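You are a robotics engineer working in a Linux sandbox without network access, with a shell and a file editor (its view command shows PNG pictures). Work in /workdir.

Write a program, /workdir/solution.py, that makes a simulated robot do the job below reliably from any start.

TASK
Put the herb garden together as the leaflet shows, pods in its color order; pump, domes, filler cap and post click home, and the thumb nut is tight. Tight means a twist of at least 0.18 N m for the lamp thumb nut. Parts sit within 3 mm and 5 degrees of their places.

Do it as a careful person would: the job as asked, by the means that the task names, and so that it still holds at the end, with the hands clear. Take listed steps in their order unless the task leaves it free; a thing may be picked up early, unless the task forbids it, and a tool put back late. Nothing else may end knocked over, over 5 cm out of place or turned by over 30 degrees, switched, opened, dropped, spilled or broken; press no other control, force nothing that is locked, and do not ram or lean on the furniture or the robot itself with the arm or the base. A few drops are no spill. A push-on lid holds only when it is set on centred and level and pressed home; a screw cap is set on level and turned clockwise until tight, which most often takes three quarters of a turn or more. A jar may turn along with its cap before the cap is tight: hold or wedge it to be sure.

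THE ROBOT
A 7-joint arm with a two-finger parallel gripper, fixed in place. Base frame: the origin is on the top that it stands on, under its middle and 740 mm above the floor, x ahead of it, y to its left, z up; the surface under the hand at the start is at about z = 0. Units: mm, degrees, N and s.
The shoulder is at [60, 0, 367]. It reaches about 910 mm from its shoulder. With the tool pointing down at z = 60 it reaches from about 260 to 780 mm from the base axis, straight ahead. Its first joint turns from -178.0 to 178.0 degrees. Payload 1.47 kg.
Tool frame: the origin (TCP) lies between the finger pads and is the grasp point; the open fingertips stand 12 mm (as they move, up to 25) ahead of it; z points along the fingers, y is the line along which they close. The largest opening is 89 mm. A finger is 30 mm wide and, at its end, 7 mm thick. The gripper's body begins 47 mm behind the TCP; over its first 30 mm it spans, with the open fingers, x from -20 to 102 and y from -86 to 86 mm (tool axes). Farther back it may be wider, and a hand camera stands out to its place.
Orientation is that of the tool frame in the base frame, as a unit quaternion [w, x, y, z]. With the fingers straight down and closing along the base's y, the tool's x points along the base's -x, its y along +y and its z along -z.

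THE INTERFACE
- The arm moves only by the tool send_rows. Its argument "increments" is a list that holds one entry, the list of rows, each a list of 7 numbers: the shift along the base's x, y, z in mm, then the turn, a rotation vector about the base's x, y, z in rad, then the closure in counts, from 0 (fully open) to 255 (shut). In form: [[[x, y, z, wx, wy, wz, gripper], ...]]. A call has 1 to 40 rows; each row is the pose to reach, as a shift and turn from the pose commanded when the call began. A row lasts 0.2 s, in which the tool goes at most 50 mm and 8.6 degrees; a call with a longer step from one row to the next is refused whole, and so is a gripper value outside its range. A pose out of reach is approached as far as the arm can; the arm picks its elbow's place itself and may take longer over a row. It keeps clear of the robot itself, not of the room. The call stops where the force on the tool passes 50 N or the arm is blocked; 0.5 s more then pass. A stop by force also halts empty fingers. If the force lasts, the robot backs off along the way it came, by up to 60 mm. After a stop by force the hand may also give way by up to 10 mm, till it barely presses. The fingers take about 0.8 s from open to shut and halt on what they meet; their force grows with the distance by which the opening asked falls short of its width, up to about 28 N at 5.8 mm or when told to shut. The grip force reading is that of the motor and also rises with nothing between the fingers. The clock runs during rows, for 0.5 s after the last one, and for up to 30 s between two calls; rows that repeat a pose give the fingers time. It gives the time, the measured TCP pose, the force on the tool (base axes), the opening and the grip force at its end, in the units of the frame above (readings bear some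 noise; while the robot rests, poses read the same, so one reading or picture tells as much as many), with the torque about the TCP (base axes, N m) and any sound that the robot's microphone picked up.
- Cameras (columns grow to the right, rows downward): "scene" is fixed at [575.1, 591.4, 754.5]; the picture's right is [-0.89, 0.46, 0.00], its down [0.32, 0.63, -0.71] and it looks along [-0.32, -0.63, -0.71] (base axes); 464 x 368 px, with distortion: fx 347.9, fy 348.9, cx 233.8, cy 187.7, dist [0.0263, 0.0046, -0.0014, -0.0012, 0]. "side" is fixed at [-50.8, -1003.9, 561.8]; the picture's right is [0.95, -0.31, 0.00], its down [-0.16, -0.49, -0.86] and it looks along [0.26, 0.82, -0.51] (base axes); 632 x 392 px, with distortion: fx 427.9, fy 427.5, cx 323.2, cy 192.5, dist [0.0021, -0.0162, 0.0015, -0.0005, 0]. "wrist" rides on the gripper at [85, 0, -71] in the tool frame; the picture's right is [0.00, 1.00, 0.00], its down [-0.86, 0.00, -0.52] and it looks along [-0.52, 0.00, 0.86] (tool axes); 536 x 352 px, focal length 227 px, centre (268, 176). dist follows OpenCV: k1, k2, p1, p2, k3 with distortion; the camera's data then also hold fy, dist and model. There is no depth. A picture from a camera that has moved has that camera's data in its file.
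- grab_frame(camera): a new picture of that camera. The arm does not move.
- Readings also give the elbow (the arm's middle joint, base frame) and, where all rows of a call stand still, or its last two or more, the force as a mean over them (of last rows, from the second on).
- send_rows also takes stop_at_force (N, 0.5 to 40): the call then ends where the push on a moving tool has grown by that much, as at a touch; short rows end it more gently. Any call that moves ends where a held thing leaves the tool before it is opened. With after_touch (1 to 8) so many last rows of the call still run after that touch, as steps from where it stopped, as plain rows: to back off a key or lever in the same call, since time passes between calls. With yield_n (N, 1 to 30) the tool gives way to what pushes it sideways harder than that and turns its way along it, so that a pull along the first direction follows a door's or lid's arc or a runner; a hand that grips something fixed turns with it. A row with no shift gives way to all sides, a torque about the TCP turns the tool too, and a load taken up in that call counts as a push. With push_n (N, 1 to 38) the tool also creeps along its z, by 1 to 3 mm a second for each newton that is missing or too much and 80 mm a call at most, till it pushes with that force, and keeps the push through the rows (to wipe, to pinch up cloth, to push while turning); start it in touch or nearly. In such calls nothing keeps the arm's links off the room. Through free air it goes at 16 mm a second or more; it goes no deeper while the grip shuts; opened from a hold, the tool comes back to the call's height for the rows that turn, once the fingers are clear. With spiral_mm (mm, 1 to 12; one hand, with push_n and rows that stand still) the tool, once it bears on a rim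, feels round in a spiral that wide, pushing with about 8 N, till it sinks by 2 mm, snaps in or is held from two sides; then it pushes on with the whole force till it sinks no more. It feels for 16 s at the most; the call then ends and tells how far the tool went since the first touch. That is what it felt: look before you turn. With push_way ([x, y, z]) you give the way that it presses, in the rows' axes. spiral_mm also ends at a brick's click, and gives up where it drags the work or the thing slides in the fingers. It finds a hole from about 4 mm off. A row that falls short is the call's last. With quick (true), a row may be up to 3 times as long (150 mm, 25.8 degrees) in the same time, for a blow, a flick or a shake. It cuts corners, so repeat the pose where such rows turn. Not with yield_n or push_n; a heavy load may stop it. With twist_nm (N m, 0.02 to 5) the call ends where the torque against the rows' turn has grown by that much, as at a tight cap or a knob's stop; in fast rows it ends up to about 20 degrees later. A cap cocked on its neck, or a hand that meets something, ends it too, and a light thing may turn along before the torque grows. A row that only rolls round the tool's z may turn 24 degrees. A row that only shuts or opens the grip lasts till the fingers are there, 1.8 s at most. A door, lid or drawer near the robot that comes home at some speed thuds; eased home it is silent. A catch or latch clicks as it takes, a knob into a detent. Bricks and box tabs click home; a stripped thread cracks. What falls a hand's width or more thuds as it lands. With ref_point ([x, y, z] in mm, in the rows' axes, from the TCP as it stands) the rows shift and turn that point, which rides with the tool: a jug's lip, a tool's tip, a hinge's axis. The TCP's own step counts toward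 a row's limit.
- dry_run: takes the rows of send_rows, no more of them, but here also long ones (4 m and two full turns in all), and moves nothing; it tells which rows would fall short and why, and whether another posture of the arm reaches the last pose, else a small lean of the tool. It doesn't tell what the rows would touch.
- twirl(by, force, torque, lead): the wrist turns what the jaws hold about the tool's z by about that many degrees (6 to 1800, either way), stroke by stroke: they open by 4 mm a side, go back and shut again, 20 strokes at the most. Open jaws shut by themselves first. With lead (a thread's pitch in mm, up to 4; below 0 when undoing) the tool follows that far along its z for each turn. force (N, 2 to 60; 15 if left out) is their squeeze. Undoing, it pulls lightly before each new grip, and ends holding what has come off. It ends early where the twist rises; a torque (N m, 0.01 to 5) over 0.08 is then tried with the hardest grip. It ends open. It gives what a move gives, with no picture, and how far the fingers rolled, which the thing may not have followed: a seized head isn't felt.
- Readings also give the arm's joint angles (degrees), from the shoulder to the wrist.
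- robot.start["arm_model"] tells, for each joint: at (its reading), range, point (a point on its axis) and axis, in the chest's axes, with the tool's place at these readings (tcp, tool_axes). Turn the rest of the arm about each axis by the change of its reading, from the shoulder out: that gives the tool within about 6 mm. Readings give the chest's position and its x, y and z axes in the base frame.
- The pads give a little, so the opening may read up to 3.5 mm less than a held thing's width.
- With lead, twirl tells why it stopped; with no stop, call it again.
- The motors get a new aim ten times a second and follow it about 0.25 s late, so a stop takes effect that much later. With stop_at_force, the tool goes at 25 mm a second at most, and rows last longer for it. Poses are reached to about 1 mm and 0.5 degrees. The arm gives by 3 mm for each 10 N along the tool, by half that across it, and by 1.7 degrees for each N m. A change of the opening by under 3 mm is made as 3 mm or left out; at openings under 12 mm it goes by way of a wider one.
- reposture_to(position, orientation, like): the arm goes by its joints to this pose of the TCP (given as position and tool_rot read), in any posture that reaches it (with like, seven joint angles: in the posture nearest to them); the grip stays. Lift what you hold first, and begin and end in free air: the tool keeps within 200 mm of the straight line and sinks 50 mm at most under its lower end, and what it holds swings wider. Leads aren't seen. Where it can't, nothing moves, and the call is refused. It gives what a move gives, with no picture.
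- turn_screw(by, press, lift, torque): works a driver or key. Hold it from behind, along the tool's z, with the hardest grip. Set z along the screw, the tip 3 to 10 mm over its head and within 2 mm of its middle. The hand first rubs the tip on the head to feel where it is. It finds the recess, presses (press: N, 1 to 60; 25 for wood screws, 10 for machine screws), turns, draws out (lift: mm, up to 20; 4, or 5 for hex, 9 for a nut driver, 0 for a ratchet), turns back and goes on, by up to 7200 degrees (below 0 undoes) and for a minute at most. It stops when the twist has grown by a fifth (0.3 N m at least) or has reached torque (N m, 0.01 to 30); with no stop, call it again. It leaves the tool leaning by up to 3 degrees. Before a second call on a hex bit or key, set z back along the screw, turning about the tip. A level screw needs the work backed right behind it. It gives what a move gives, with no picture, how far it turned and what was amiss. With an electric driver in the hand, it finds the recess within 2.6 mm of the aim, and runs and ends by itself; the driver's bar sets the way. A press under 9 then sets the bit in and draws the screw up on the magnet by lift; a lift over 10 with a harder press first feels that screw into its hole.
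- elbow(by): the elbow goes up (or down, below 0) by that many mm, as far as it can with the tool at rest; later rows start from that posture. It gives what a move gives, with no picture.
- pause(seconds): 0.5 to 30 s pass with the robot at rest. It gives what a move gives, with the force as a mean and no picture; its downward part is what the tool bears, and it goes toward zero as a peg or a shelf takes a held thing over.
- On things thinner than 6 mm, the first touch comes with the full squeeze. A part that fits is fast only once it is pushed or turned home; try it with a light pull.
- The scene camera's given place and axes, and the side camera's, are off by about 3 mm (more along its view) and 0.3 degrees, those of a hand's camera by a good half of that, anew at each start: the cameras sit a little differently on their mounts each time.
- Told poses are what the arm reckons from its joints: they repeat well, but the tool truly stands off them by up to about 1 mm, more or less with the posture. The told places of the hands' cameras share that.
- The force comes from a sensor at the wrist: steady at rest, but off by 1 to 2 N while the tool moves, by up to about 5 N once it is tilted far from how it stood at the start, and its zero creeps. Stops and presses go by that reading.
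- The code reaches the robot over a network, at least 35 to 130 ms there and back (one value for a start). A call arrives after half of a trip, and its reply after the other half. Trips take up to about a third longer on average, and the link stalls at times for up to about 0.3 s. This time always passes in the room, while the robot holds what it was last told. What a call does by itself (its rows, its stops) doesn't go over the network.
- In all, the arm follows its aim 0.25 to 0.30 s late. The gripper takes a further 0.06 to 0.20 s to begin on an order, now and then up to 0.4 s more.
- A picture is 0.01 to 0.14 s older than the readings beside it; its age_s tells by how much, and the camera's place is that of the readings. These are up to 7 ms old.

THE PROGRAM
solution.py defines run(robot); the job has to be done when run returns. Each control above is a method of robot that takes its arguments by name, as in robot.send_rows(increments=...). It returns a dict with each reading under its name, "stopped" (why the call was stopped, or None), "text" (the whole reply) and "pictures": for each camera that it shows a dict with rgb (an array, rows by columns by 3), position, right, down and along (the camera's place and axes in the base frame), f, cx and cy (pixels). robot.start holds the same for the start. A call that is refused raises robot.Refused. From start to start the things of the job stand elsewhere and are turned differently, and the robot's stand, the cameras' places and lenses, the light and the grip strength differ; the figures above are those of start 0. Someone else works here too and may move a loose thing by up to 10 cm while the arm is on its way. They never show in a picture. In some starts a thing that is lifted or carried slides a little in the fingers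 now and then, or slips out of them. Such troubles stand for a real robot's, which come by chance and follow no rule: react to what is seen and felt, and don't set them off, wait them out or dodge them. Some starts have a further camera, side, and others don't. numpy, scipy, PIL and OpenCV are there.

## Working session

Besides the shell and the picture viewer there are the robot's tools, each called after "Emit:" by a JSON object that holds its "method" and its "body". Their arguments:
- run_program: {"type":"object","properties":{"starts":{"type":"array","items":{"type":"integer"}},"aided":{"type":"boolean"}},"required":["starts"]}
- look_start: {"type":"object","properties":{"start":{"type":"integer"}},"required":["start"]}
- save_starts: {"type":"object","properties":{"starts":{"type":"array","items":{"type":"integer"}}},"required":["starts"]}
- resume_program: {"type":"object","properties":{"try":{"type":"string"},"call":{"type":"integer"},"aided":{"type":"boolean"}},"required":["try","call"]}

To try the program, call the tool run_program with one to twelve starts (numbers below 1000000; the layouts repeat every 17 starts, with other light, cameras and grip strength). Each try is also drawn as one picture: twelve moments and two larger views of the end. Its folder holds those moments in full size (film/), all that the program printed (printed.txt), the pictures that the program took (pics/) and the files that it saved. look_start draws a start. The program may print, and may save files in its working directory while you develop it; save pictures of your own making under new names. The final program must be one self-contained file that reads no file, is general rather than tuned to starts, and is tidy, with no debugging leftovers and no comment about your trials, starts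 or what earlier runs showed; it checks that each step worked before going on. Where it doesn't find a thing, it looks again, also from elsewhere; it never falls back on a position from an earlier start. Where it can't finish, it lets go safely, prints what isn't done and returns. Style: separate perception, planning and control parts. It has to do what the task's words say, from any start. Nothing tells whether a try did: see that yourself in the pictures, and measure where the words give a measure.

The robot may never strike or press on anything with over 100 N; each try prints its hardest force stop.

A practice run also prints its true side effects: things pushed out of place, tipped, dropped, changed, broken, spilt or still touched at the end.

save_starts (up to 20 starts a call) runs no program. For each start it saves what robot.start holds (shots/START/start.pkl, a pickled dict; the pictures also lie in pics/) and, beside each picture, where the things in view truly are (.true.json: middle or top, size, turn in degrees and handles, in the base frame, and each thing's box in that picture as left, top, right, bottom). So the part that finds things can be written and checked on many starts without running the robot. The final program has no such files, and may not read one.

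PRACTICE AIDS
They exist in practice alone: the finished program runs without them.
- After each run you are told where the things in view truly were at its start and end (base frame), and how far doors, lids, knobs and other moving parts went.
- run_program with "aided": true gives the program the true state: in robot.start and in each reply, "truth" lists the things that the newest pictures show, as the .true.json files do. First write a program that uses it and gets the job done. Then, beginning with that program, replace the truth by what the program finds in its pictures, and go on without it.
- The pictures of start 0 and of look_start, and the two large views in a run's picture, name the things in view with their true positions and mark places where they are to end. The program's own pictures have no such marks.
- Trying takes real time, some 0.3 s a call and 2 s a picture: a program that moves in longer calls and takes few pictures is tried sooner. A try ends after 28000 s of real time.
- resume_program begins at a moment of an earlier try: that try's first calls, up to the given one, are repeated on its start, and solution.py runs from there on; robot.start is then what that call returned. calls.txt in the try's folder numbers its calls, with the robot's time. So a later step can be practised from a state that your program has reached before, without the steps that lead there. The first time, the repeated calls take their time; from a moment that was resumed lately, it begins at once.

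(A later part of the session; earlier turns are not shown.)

```bash
cd /workdir && ls && wc -l src/*.py && cat src/a_head.py src/b_geom.py
```

```text
cs.py
dev.py
ex.py
ex2.py
ex3.py
m1.py
m2.py
m3.py
m4.py
m5.py
m6.py
m7.py
m8.py
meas.py
mont.py
o1.py
old
pd.py
pics
runs
shots
solution.py
src
start0
t1.py
t2.py
up.py
v
   19 src/a_head.py
  214 src/b_geom.py
  181 src/b_kit.py
  401 src/c_perc.py
   64 src/d_kin.py
  879 total
"""Assembles the herb garden kit as its leaflet shows.

Parts of this file:
  1. geometry    poses and the shapes of the kit's parts
  2. perception  finding and measuring parts in the hand camera's pictures
  3. planning    arm kinematics, collision checks, choice of grasps and views
  4. control     moves, grips and guarded pushes
  5. job         the leaflet's steps, each with its check

Units are mm and N; angles are in degrees unless a name says otherwise.
A pose is a 4 x 4 matrix in the robot's base frame.
"""
import functools
import itertools

import cv2
import numpy as np
from scipy.spatial.transform import Rotation


# =============================================================================
# 1. Geometry
# =============================================================================

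UP = np.array([0.0, 0.0, 1.0])


def turn(axis, degrees):
    """Rotation matrix about one of the axes 'x', 'y', 'z'."""
    c, s = np.cos(np.radians(degrees)), np.sin(np.radians(degrees))
    i, j = {"x": (1, 2), "y": (2, 0), "z": (0, 1)}[axis]
    rot = np.eye(3)
    rot[i, i], rot[i, j], rot[j, i], rot[j, j] = c, -s, s, c
    return rot


def pose(place=(0, 0, 0), rot=None):
    out = np.eye(4)
    out[:3, 3] = place
    if rot is not None:
        out[:3, :3] = rot
    return out


def upright(x, y, z=0.0, yaw=0.0):
    return pose((x, y, z), turn("z", yaw))


def inverse(frame):
    return pose(-frame[:3, :3].T @ frame[:3, 3], frame[:3, :3].T)


def carry(frame, points):
    """Points given in a frame, expressed in that frame's parent."""
    return np.asarray(points, float) @ frame[:3, :3].T + frame[:3, 3]


def shifted(frame, by):
    return pose(frame[:3, 3] + by, frame[:3, :3])


def raised(frame, height):
    return shifted(frame, height * UP)


def nudge(twist):
    """Small motion from three shifts (mm) and a rotation vector (degrees)."""
    return pose(twist[:3], cv2.Rodrigues(np.radians(np.asarray(twist[3:6], float)))[0])


def rotvec(rot):
    return Rotation.from_matrix(rot).as_rotvec()


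def yaw_of(frame):
    return float(np.degrees(np.arctan2(frame[1, 0], frame[0, 0])))


def lean_of(frame):
    return float(np.degrees(np.arccos(np.clip(frame[2, 2], -1, 1))))


def wrap(angle, period=360.0):
    return (angle + period / 2) % period - period / 2


def unit(vectors):
    return vectors / np.maximum(np.linalg.norm(vectors, axis=-1, keepdims=True), 1e-9)


def apart(a, b):
    """Level distance between two poses."""
    return float(np.linalg.norm(a[:2, 3] - b[:2, 3]))


def span(low, high, step):
    """Evenly spaced values from low to high, at most a step apart."""
    return np.linspace(low, high, int(np.ceil((high - low) / step - 1e-9)) + 1)


class Shape:
    """A thing's model: solids that hide and block, and edges that show in pictures."""

    def __init__(self):
        self.boxes = []     # (middle, half sizes, paint)
        self.cones = []     # (x, y, r0, z0, r1, z1, paint), upright frustums
        self.limbs = []     # the cones whose outline counts as an edge
        self.bores = []     # (x, y, radius, z), mouths of holes
        self.points = np.zeros((0, 3))
        self.tangents = np.zeros((0, 3))
        self.paint = None

    def painted(self, paint):
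        """Sets the paint of the solids that follow."""
        self.paint = paint
        return self

    def box(self, length, width, z0, z1, x=0.0, y=0.0):
        self.boxes.append((np.array([x, y, (z0 + z1) / 2]), np.array([length, width, z1 - z0]) / 2, self.paint))
        return self

    def cone(self, r0, z0, r1, z1, x=0.0, y=0.0, limb=0):
        self.cones.append((x, y, r0, z0, r1, z1, self.paint))
        if limb:
            self.limbs.append((x, y, r0, z0, r1, z1, limb))
        return self

    def bore(self, radius, z, x=0.0, y=0.0):
        self.bores.append((x, y, radius, z))
        return self

    def _add_edge(self, points, tangents):
        self.points = np.vstack([self.points, points])
        self.tangents = np.vstack([self.tangents, np.broadcast_to(tangents, points.shape)])
        return self

    def line(self, a, b, count=8):
        a, b = np.array(a, float), np.array(b, float)
        along = 0.08 + 0.84 * (np.arange(count)[:, None] + 0.5) / count
        return self._add_edge(a + along * (b - a), unit(b - a))

    def frame(self, length, width, z, x=0.0, y=0.0, counts=(5, 5)):
        """The four edges of a level rectangle."""
        a, b = length / 2, width / 2
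        for s in (-1, 1):
            self.line((x - a, y + s * b, z), (x + a, y + s * b, z), counts[0])
            self.line((x + s * a, y - b, z), (x + s * a, y + b, z), counts[1])
        return self

    def corners(self, length, width, z0, z1, x=0.0, y=0.0, count=4):
        """The four upright edges of a box."""
        for a, b in itertools.product((-length / 2, length / 2), (-width / 2, width / 2)):
            self.line((x + a, y + b, z0), (x + a, y + b, z1), count)
        return self

    def ring(self, radius, z, x=0.0, y=0.0, count=32):
        angle = 2 * np.pi * (np.arange(count) + 0.5) / count
        c, s, zero = np.cos(angle), np.sin(angle), np.zeros(count)
        return self._add_edge(np.c_[x + radius * c, y + radius * s, zero + z], np.c_[-s, c, zero])

    def outline(self, eye):
        """Edge points and tangents for an eye at the given place in the thing's frame."""
        points, tangents = [self.points], [self.tangents]
        for x, y, r0, z0, r1, z1, count in self.limbs:
            away = max(np.hypot(eye[0] - x, eye[1] - y), 1e-6)
            cosine = (r0 + (r1 - r0) / (z1 - z0) * (eye[2] - z0)) / away
            along = (np.arange(count)[:, None] + 0.5) / count
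            for side in (-1, 1) if abs(cosine) < 1 else ():
                angle = np.arctan2(eye[1] - y, eye[0] - x) + side * np.arccos(cosine)
                c, s = np.cos(angle), np.sin(angle)
                a, b = np.array([x + r0 * c, y + r0 * s, z0]), np.array([x + r1 * c, y + r1 * s, z1])
                points.append(a + along * (b - a))
                tangents.append(np.tile(unit(b - a), (count, 1)))
        return np.vstack(points), np.vstack(tangents)

    def skin(self, step):
        """Points on the solids' surfaces, about a step apart, and the paint of each."""
        patches = []
        for middle, half, paint in self.boxes:
            grid = np.stack(np.meshgrid(*(span(-h, h, step) for h in half)), axis=-1).reshape(-1, 3)
            patches.append((middle + grid[(np.abs(grid) > half - 1e-6).any(axis=1)], paint))
        for x, y, r0, z0, r1, z1, paint in self.cones:
            levels = span(z0, z1, step)
            circles = list(zip(np.interp(levels, (z0, z1), (r0, r1)), levels))
            circles += [(r, z) for rim, z in ((r0, z0), (r1, z1)) for r in span(0, rim, step)[:-1]]
            for radius, z in circles:
                angle = span(0, 2 * np.pi, min(step / max(radius, 1e-6), 0.8))[:-1] if radius else np.zeros(1)
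                patches.append((np.c_[x + radius * np.cos(angle), y + radius * np.sin(angle), z + 0 * angle], paint))
        points = np.vstack([patch for patch, _ in patches])
        paints = np.array([paint for patch, paint in patches for _ in patch], object)
        outside = self.distance(points) > -0.3
        return points[outside], paints[outside]

    def hides(self, points, eye, grow=-0.3):
        """Which of the points (in the thing's frame) this shape hides from the eye."""
        way = eye - points
        way = np.where(np.abs(way) < 1e-9, 1e-9, way)
        hidden = np.zeros(len(points), bool)
        for middle, half, _ in self.boxes:
            a, b = (middle - half - grow - points) / way, (middle + half + grow - points) / way
            first, last = np.minimum(a, b).max(axis=1), np.maximum(a, b).min(axis=1)
            hidden |= np.maximum(first, 0) < np.minimum(last, 1)
        for x, y, r0, z0, r1, z1, _ in self.cones:
            a, b = (z0 - grow - points[:, 2]) / way[:, 2], (z1 + grow - points[:, 2]) / way[:, 2]
            first, last = np.maximum(np.minimum(a, b), 0), np.minimum(np.maximum(a, b), 1)
            slope = (r1 - r0) / (z1 - z0)
            radius, widen = r0 + grow + slope * (points[:, 2] - z0), slope * way[:, 2]
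            off = points[:, :2] - (x, y)
            square = (way[:, :2] ** 2).sum(axis=1) - widen ** 2
            linear = (off * way[:, :2]).sum(axis=1) - radius * widen
            rest = (off ** 2).sum(axis=1) - radius ** 2
            deepest = np.clip(-linear / np.where(np.abs(square) < 1e-9, 1e-9, square), first, last)
            for t in (first, last, deepest):
                hidden |= (first < last) & (square * t * t + 2 * linear * t + rest < 0)
        return hidden

    def distance(self, points):
        """Distance of points (in the thing's frame) from the solids, below 0 inside."""
        beyond = [np.abs(points - middle) - half for middle, half, _ in self.boxes]
        for x, y, r0, z0, r1, z1, _ in self.cones:
            radius = np.interp(points[:, 2], (z0, z1), (r0, r1))
            beyond.append(np.c_[np.hypot(points[:, 0] - x, points[:, 1] - y) - radius,
                                np.abs(points[:, 2] - (z0 + z1) / 2) - (z1 - z0) / 2])
        return np.min([np.linalg.norm(np.maximum(out, 0), axis=1) + np.minimum(out.max(axis=1), 0)
                       for out in beyond], axis=0)

    def bounds(self):
        """Lowest and highest corner of the box round all solids."""
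        corners = [middle + s * half for middle, half, _ in self.boxes for s in (-1, 1)]
        for x, y, r0, z0, r1, z1, _ in self.cones:
            r = max(r0, r1)
            corners += [(x - r, y - r, z0), (x + r, y + r, z1)]
        return np.min(corners, axis=0), np.max(corners, axis=0)
```

```bash
cd /workdir && cat src/b_kit.py src/d_kin.py
```

```text
class Kind:
    """A sort of thing: its shape, its symmetry, and where the fingers may take it.

    period  turn about its z after which it looks the same (0 if it is round)
    bands   (heading, width, x, y, lowest, highest): the jaws close to that width across that
            heading, on the line x, y between those heights
    """

    def __init__(self, name, shape, period=360, bands=(), stance=np.eye(4)):
        self.name, self.shape, self.period, self.bands, self.stance = name, shape, period, bands, stance
        self.low, self.high = shape.bounds()
        self.middle = (self.low + self.high) / 2
        self.radius = float(np.linalg.norm(self.high - self.low)) / 2

    def skin(self):
        return self.shape.skin(np.clip(self.radius / 8, 5, 14))[0]

    def spins(self):
        """The turns about its z that leave it the same."""
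        return [upright(0, 0, 0, yaw) for yaw in np.arange(0, 360, self.period or 15)]


class Thing:
    """A thing of some kind at some pose."""

    def __init__(self, kind, frame):
        self.kind, self.pose = kind, frame

    @property
    def middle(self):
        return carry(self.pose, self.kind.middle)

    def distance(self, points):
        return self.kind.shape.distance(carry(inverse(self.pose), points))

    def hides(self, points, eye, grow=-0.3):
        back = inverse(self.pose)
        return self.kind.shape.hides(carry(back, points), carry(back, eye), grow)


POD_PLACES = (-108.0, -36.0, 36.0, 108.0)
POD_ROW, FRONT_ROW, SOCKET = 22.0, -35.0, 81.0
POD_COLOURS = ("green", "purple", "yellow", "red")


def tank_shape():
    shape = Shape().painted("white").box(310, 130, 0, 11).box(32, 32, 0, 86, y=SOCKET).bore(10, 86, y=SOCKET)
    for s in (-1, 1):
        shape.box(310, 3, 0, 88, y=s * 63.5).box(3, 130, 0, 88, x=s * 153.5)
    shape.painted(None)
    for s in (-1, 1):
        shape.box(39, 3, 11, 17.4, y=s * 20 - 5).frame(39, 3, 17.4, y=s * 20 - 5, counts=(4, 0))
        shape.box(3, 23.4, 11, 17.4, s * 28.1, -5).frame(3, 23.4, 17.4, s * 28.1, -5, counts=(0, 3))
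    shape.frame(310, 130, 88, counts=(24, 12)).frame(304, 124, 88, counts=(12, 6)).frame(310, 130, 0, counts=(16, 8))
    return shape.frame(32, 32, 86, y=SOCKET).frame(21, 21, 86, y=SOCKET).corners(32, 32, 0, 86, y=SOCKET)


def deck_shape():
    shape = Shape().painted("grey").box(310, 130, 9, 13).box(60, 12, 13, 35, y=FRONT_ROW)
    shape.painted(None).box(300, 120, 0, 9)
    for x, y, radius in [(x, POD_ROW, 18.7) for x in POD_PLACES] + [(-108, FRONT_ROW, 6.8), (108, FRONT_ROW, 11.1)]:
        shape.bore(radius, 13, x, y).ring(radius, 13, x, y, count=int(radius + 8))
    return shape.frame(310, 130, 13, counts=(24, 12)).frame(59, 11, 35, y=FRONT_ROW, counts=(6, 2))


def lamp_shape():
    shape = Shape().painted("white").box(260, 48, 0, 16, y=-59).box(24, 20, 0, 16, y=-25.5).box(32, 32, 0, 24)
    shape.frame(259, 47, 15.5, y=-59, counts=(16, 6)).frame(259, 47, 0.5, y=-59, counts=(16, 6))
    return shape.bore(7, 24).frame(32, 32, 24).frame(15, 15, 24, counts=(4, 4)).frame(32, 32, 0).corners(32, 32, 0, 24)


def pump_shape():
    shape = Shape().painted("dark").box(52, 36, 0, 29).box(49, 33, 0, 30)
    shape.frame(51.2, 35.4, 29.4, counts=(10, 8)).frame(51.2, 35.4, 0.8, counts=(10, 8)).corners(51, 35, 0, 29)
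    return shape.painted("teal").cone(4.3, 30, 4.3, 40, limb=2).ring(4.2, 40, count=12)


def basket_shape():
    shape = Shape().painted("black").cone(14, 0, 18, 42, limb=8).cone(24.5, 42, 24.5, 45).cone(20, 45, 20, 57, limb=3)
    return shape.ring(14, 0).ring(24.5, 42, count=40).ring(24.5, 45, count=40).ring(19.4, 57.3).ring(16.8, 57.5)


def pod_shape(colour):
    shape = Shape().painted("brown").cone(11, 0, 14, 50, limb=10).ring(10.8, 0)
    return shape.painted(colour).cone(15, 50, 15, 64, limb=4).ring(15, 50).ring(15, 64)


def dome_shape():
    shape = Shape().painted("sky").cone(23.5, 0, 23.5, 22, limb=6).ring(23.5, 0, count=40)
    angles = np.radians(np.linspace(0, 80, 17))
    profile = np.c_[23.5 * np.cos(angles) ** 0.62, 22 + 16 * np.sin(angles) ** 0.62]
    for (r0, z0), (r1, z1) in zip(profile, profile[1:]):
        shape.limbs.append((0, 0, r0, z0, r1, z1, 1))
    return shape.cone(23.5, 22, 21.5, 31).cone(21.5, 31, 12, 37.3)


def cap_shape():
    shape = Shape().painted("blue").cone(10.5, 0, 10.5, 8.6, limb=2).cone(16, 8.6, 16, 21.8, limb=4)
    return shape.cone(16, 21.8, 14.2, 24).ring(10.5, 0, count=20).ring(16, 8.6).ring(16, 21.8).ring(14.2, 24)


def gauge_shape():
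    shape = Shape().painted("white").cone(6.3, 0, 6.3, 60, limb=12).cone(11, 60, 11, 63)
    shape.ring(6.3, 0, count=16).ring(11, 60, count=24).ring(11, 63, count=24)
    return shape.painted("orange").cone(7.5, 63, 7.5, 98, limb=8).ring(7.5, 98, count=20)


def nut_shape():
    shape = Shape().painted("grey").cone(15, 0, 15, 18.7, limb=4).cone(15, 18.7, 12.1, 22)
    return shape.ring(15, 0).ring(15, 18.7).ring(12.1, 22)


def post_shape():
    shape = Shape().painted("metal").box(20, 20, 0, 201.5).box(14, 14, 201.5, 225.4).cone(4.2, 225.4, 4.2, 236, limb=2)
    shape.corners(19.4, 19.4, 0, 201.5, count=20).frame(19.4, 19.4, 201.5).frame(19.4, 19.4, 0)
    return shape.corners(13.7, 13.7, 201.5, 225.4).frame(13.7, 13.7, 225.4, counts=(4, 4)).ring(4, 236, count=12)


def holder_shape():
    shape = Shape().box(120, 60, 0, 38, x=30).box(36, 36, 38, 62)
    shape.frame(120, 60, 38, x=30, counts=(12, 8)).frame(120, 60, 0, x=30, counts=(12, 8))
    return shape.corners(120, 60, 0, 38, x=30).frame(36, 36, 62).corners(36, 36, 38, 62, count=3)


def rack_shape():
    shape = Shape().painted("wood").box(232, 48, 0, 30)
    for x in RACK_PLACES:
        shape.ring(13, 30, x, count=20).bore(13, 30, x)
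    return shape.frame(232, 48, 30, counts=(16, 5)).frame(232, 48, 0, counts=(16, 5))


def stand_shape():
    """The robot's own plate, foot, column and pole."""
    shape = Shape().box(280, 350, 58, 100, y=45).cone(130, 0, 130, 22).cone(100, 22, 100, 58)
    return shape.cone(66, 100, 66, 430, x=60).cone(30, 100, 30, 1200, x=-110, y=175)


def fingertip(opening):
    """How far the fingertips stand ahead of the TCP."""
    return float(np.sqrt(55 ** 2 - (opening / 2 - 9) ** 2) - 30)


@functools.lru_cache(maxsize=None)
def gripper_kind(opening):
    """The gripper and its camera in the tool's frame, for an opening in whole mm."""
    shape, tip, inner = Shape(), fingertip(opening), opening / 2
    knuckle = max(inner + 42, 62)
    for s in (-1, 1):
        shape.box(30, 7, tip - 12, tip, y=s * (inner + 3.5)).box(30, 11, tip - 44, tip - 12, y=s * (inner + 5.5))
        shape.box(24, 22, tip - 62, tip - 38, y=s * (inner + 13)).box(20, 26, -66, tip - 58, y=s * (inner + 19))
    shape.box(18, 2 * knuckle, -80, -52).box(48, 104, -77, -47, x=3).box(74, 104, -150, -77)
    shape.box(24, 40, -125, -80, x=-46).box(50, 40, -112, -84, x=55)
    return Kind("gripper", shape.box(36, 42, -105, -60, x=94))


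RACK_PLACES = (-88.5, -29.5, 29.5, 88.5)
LEAFLET_SIZE, LEAFLET_LEAN = (422.0, 302.0), 59.6

TANK = Kind("tank", tank_shape())
DECK = Kind("deck", deck_shape(), bands=[(heading, 12, 0, FRONT_ROW, 16, 35) for heading in (0, 180)])
LAMP = Kind("lamp", lamp_shape(), bands=[(heading, 32, 0, 0, 4, 24) for heading in (90, 270)])
PUMP = Kind("pump", pump_shape(), 180, [(0, 36, 0, 0, 15, 30), (90, 52, 0, 0, 12, 30)])
BASKET = Kind("basket", basket_shape(), 0, [(0, 40, 0, 0, 46.5, 57)])
PODS = {colour: Kind(colour + " pod", pod_shape(colour), 0, [(0, 30, 0, 0, 52, 64)]) for colour in POD_COLOURS}
DOME = Kind("dome", dome_shape(), 0, [(0, 47, 0, 0, 6, 24)])
GAUGE = Kind("gauge", gauge_shape(), 0, [(0, 15, 0, 0, 74, 98)])
CAP = Kind("filler cap", cap_shape(), 0, [(0, 32, 0, 0, 10.5, 22)])
POST = Kind("post", post_shape(), 90, [(0, 20, 0, 0, 178, 201)])
NUT = Kind("thumb nut", nut_shape(), 0, [(0, 30, 0, 0, 4, 18)])
HOLDER = Kind("holder", holder_shape())
RACK = Kind("rack", rack_shape(), 180)
LEAFLET = Kind("leaflet", Shape().painted("white").box(*LEAFLET_SIZE, -3, 0).frame(*LEAFLET_SIZE, 0, counts=(30, 24)),
               stance=pose((0, 0, 135.3), turn("x", LEAFLET_LEAN)))
BACKDROP = Kind("wall", Shape().box(LEAFLET_SIZE[0], 42, 0, 266, y=97).box(3000, 200, -100, 1500, y=250))
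STAND = Kind("stand", stand_shape())

# Where things stand in the holder and the rack.
POST_IN_HOLDER, GAUGE_IN_HOLDER, POD_IN_RACK = upright(0, 0, 8), upright(65, 0, 8), 5.0

# =============================================================================
# 3. Planning
# =============================================================================

SHOULDER = np.array([60.0, 0.0, 367.0])
UPPER_ARM, ELBOW_OFFSET = 293.0, 52.5
FOREARM, FOREARM_OFFSET = 342.5, 77.5
WRIST_OFFSET, WRIST_TO_TCP = 76.0, 247.0
JOINT_LOW = np.array([-175.0, -116, -175, -3, -175, -95, -175])
JOINT_HIGH = np.array([175.0, 118, 175, 181, 175, 178, 175])


def dot(a, b):
    return (a * b).sum(axis=-1)


def forward(joints):
    """Frames of the upper arm, forearm, wrist and tool for seven joint angles."""
    q = joints
    upper = pose(SHOULDER, turn("z", q[0]) @ turn("y", q[1]) @ turn("z", q[2]))
    fore = upper @ pose((ELBOW_OFFSET, 0, UPPER_ARM), turn("y", q[3] - 180) @ turn("x", 180))
    wrist = fore @ pose((FOREARM_OFFSET, 0, FOREARM), turn("z", q[4]) @ turn("y", -q[5]))
    return upper, fore, wrist, wrist @ pose((WRIST_OFFSET, 0, WRIST_TO_TCP), turn("z", q[6]))


def postures(tool, rolls=np.arange(-168.0, 169.0, 4.0)):
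    """Elbow-up joint angles that reach a tool pose, one row for each roll of the last joint that has some."""
    tool_x, tool_y, tool_z = tool[:3, :3].T
    roll = np.radians(rolls)[:, None]
    offset = np.cos(roll) * tool_x - np.sin(roll) * tool_y
    hinge = np.cross(offset, tool_z)
    span = tool[:3, 3] - WRIST_TO_TCP * tool_z - WRIST_OFFSET * offset - SHOULDER
    length = np.linalg.norm(span, axis=1)
    line = span / length[:, None]
    by_sine = UPPER_ARM * FOREARM_OFFSET + ELBOW_OFFSET * FOREARM
    by_cosine = UPPER_ARM * FOREARM - ELBOW_OFFSET * FOREARM_OFFSET
    squares = UPPER_ARM ** 2 + ELBOW_OFFSET ** 2 + FOREARM ** 2 + FOREARM_OFFSET ** 2
    cosine = (squares - length ** 2) / (2 * np.hypot(by_sine, by_cosine))
    bend = np.arccos(np.clip(cosine, -1, 1)) - np.arctan2(by_sine, by_cosine)
    s, c = np.sin(bend), np.cos(bend)
    a = (UPPER_ARM + FOREARM_OFFSET * s - FOREARM * c) / length
    b = (ELBOW_OFFSET + FOREARM_OFFSET * c + FOREARM * s) / length
    top = unit(UP - line[:, 2:] * line)
    side = np.cross(line, top)
    share = np.hypot(dot(top, hinge), dot(side, hinge))
    needed = (s * b - c * a) * dot(line, hinge) / ((c * b + s * a) * np.maximum(share, 1e-9))
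    middle, spread = np.arctan2(dot(side, hinge), dot(top, hinge)), np.arccos(np.clip(needed, -1, 1))
    one, other = wrap(middle + spread, 2 * np.pi), wrap(middle - spread, 2 * np.pi)
    swivel = np.where(np.abs(one) < np.abs(other), one, other)
    out = np.cos(swivel)[:, None] * top + np.sin(swivel)[:, None] * side
    upper, across = a[:, None] * line + b[:, None] * out, b[:, None] * line - a[:, None] * out
    fore, fore_across = s[:, None] * across - c[:, None] * upper, c[:, None] * across + s[:, None] * upper
    sign = np.where(dot(upper[:, :2], across[:, :2]) >= 0, 1.0, -1.0)
    q1 = np.arctan2(sign * upper[:, 1], sign * upper[:, 0])
    q2 = sign * np.arccos(np.clip(upper[:, 2], -1, 1))
    pitch_axis = np.c_[-np.sin(q1), np.cos(q1), 0 * q1]
    q3 = np.arctan2(dot(across, pitch_axis), dot(across, np.cross(pitch_axis, upper)))
    q6 = np.arctan2(dot(offset, fore), fore @ tool_z)
    rolled = np.cos(q6)[:, None] * offset - np.sin(q6)[:, None] * tool_z
    q5 = np.arctan2(dot(rolled, np.cross(fore, fore_across)), dot(rolled, fore_across))
    joints = np.degrees(np.c_[q1, q2, q3, np.pi - bend, q5, q6, roll, swivel])
    return joints[(np.abs(cosine) < 1) & (np.abs(needed) < 1)]
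```

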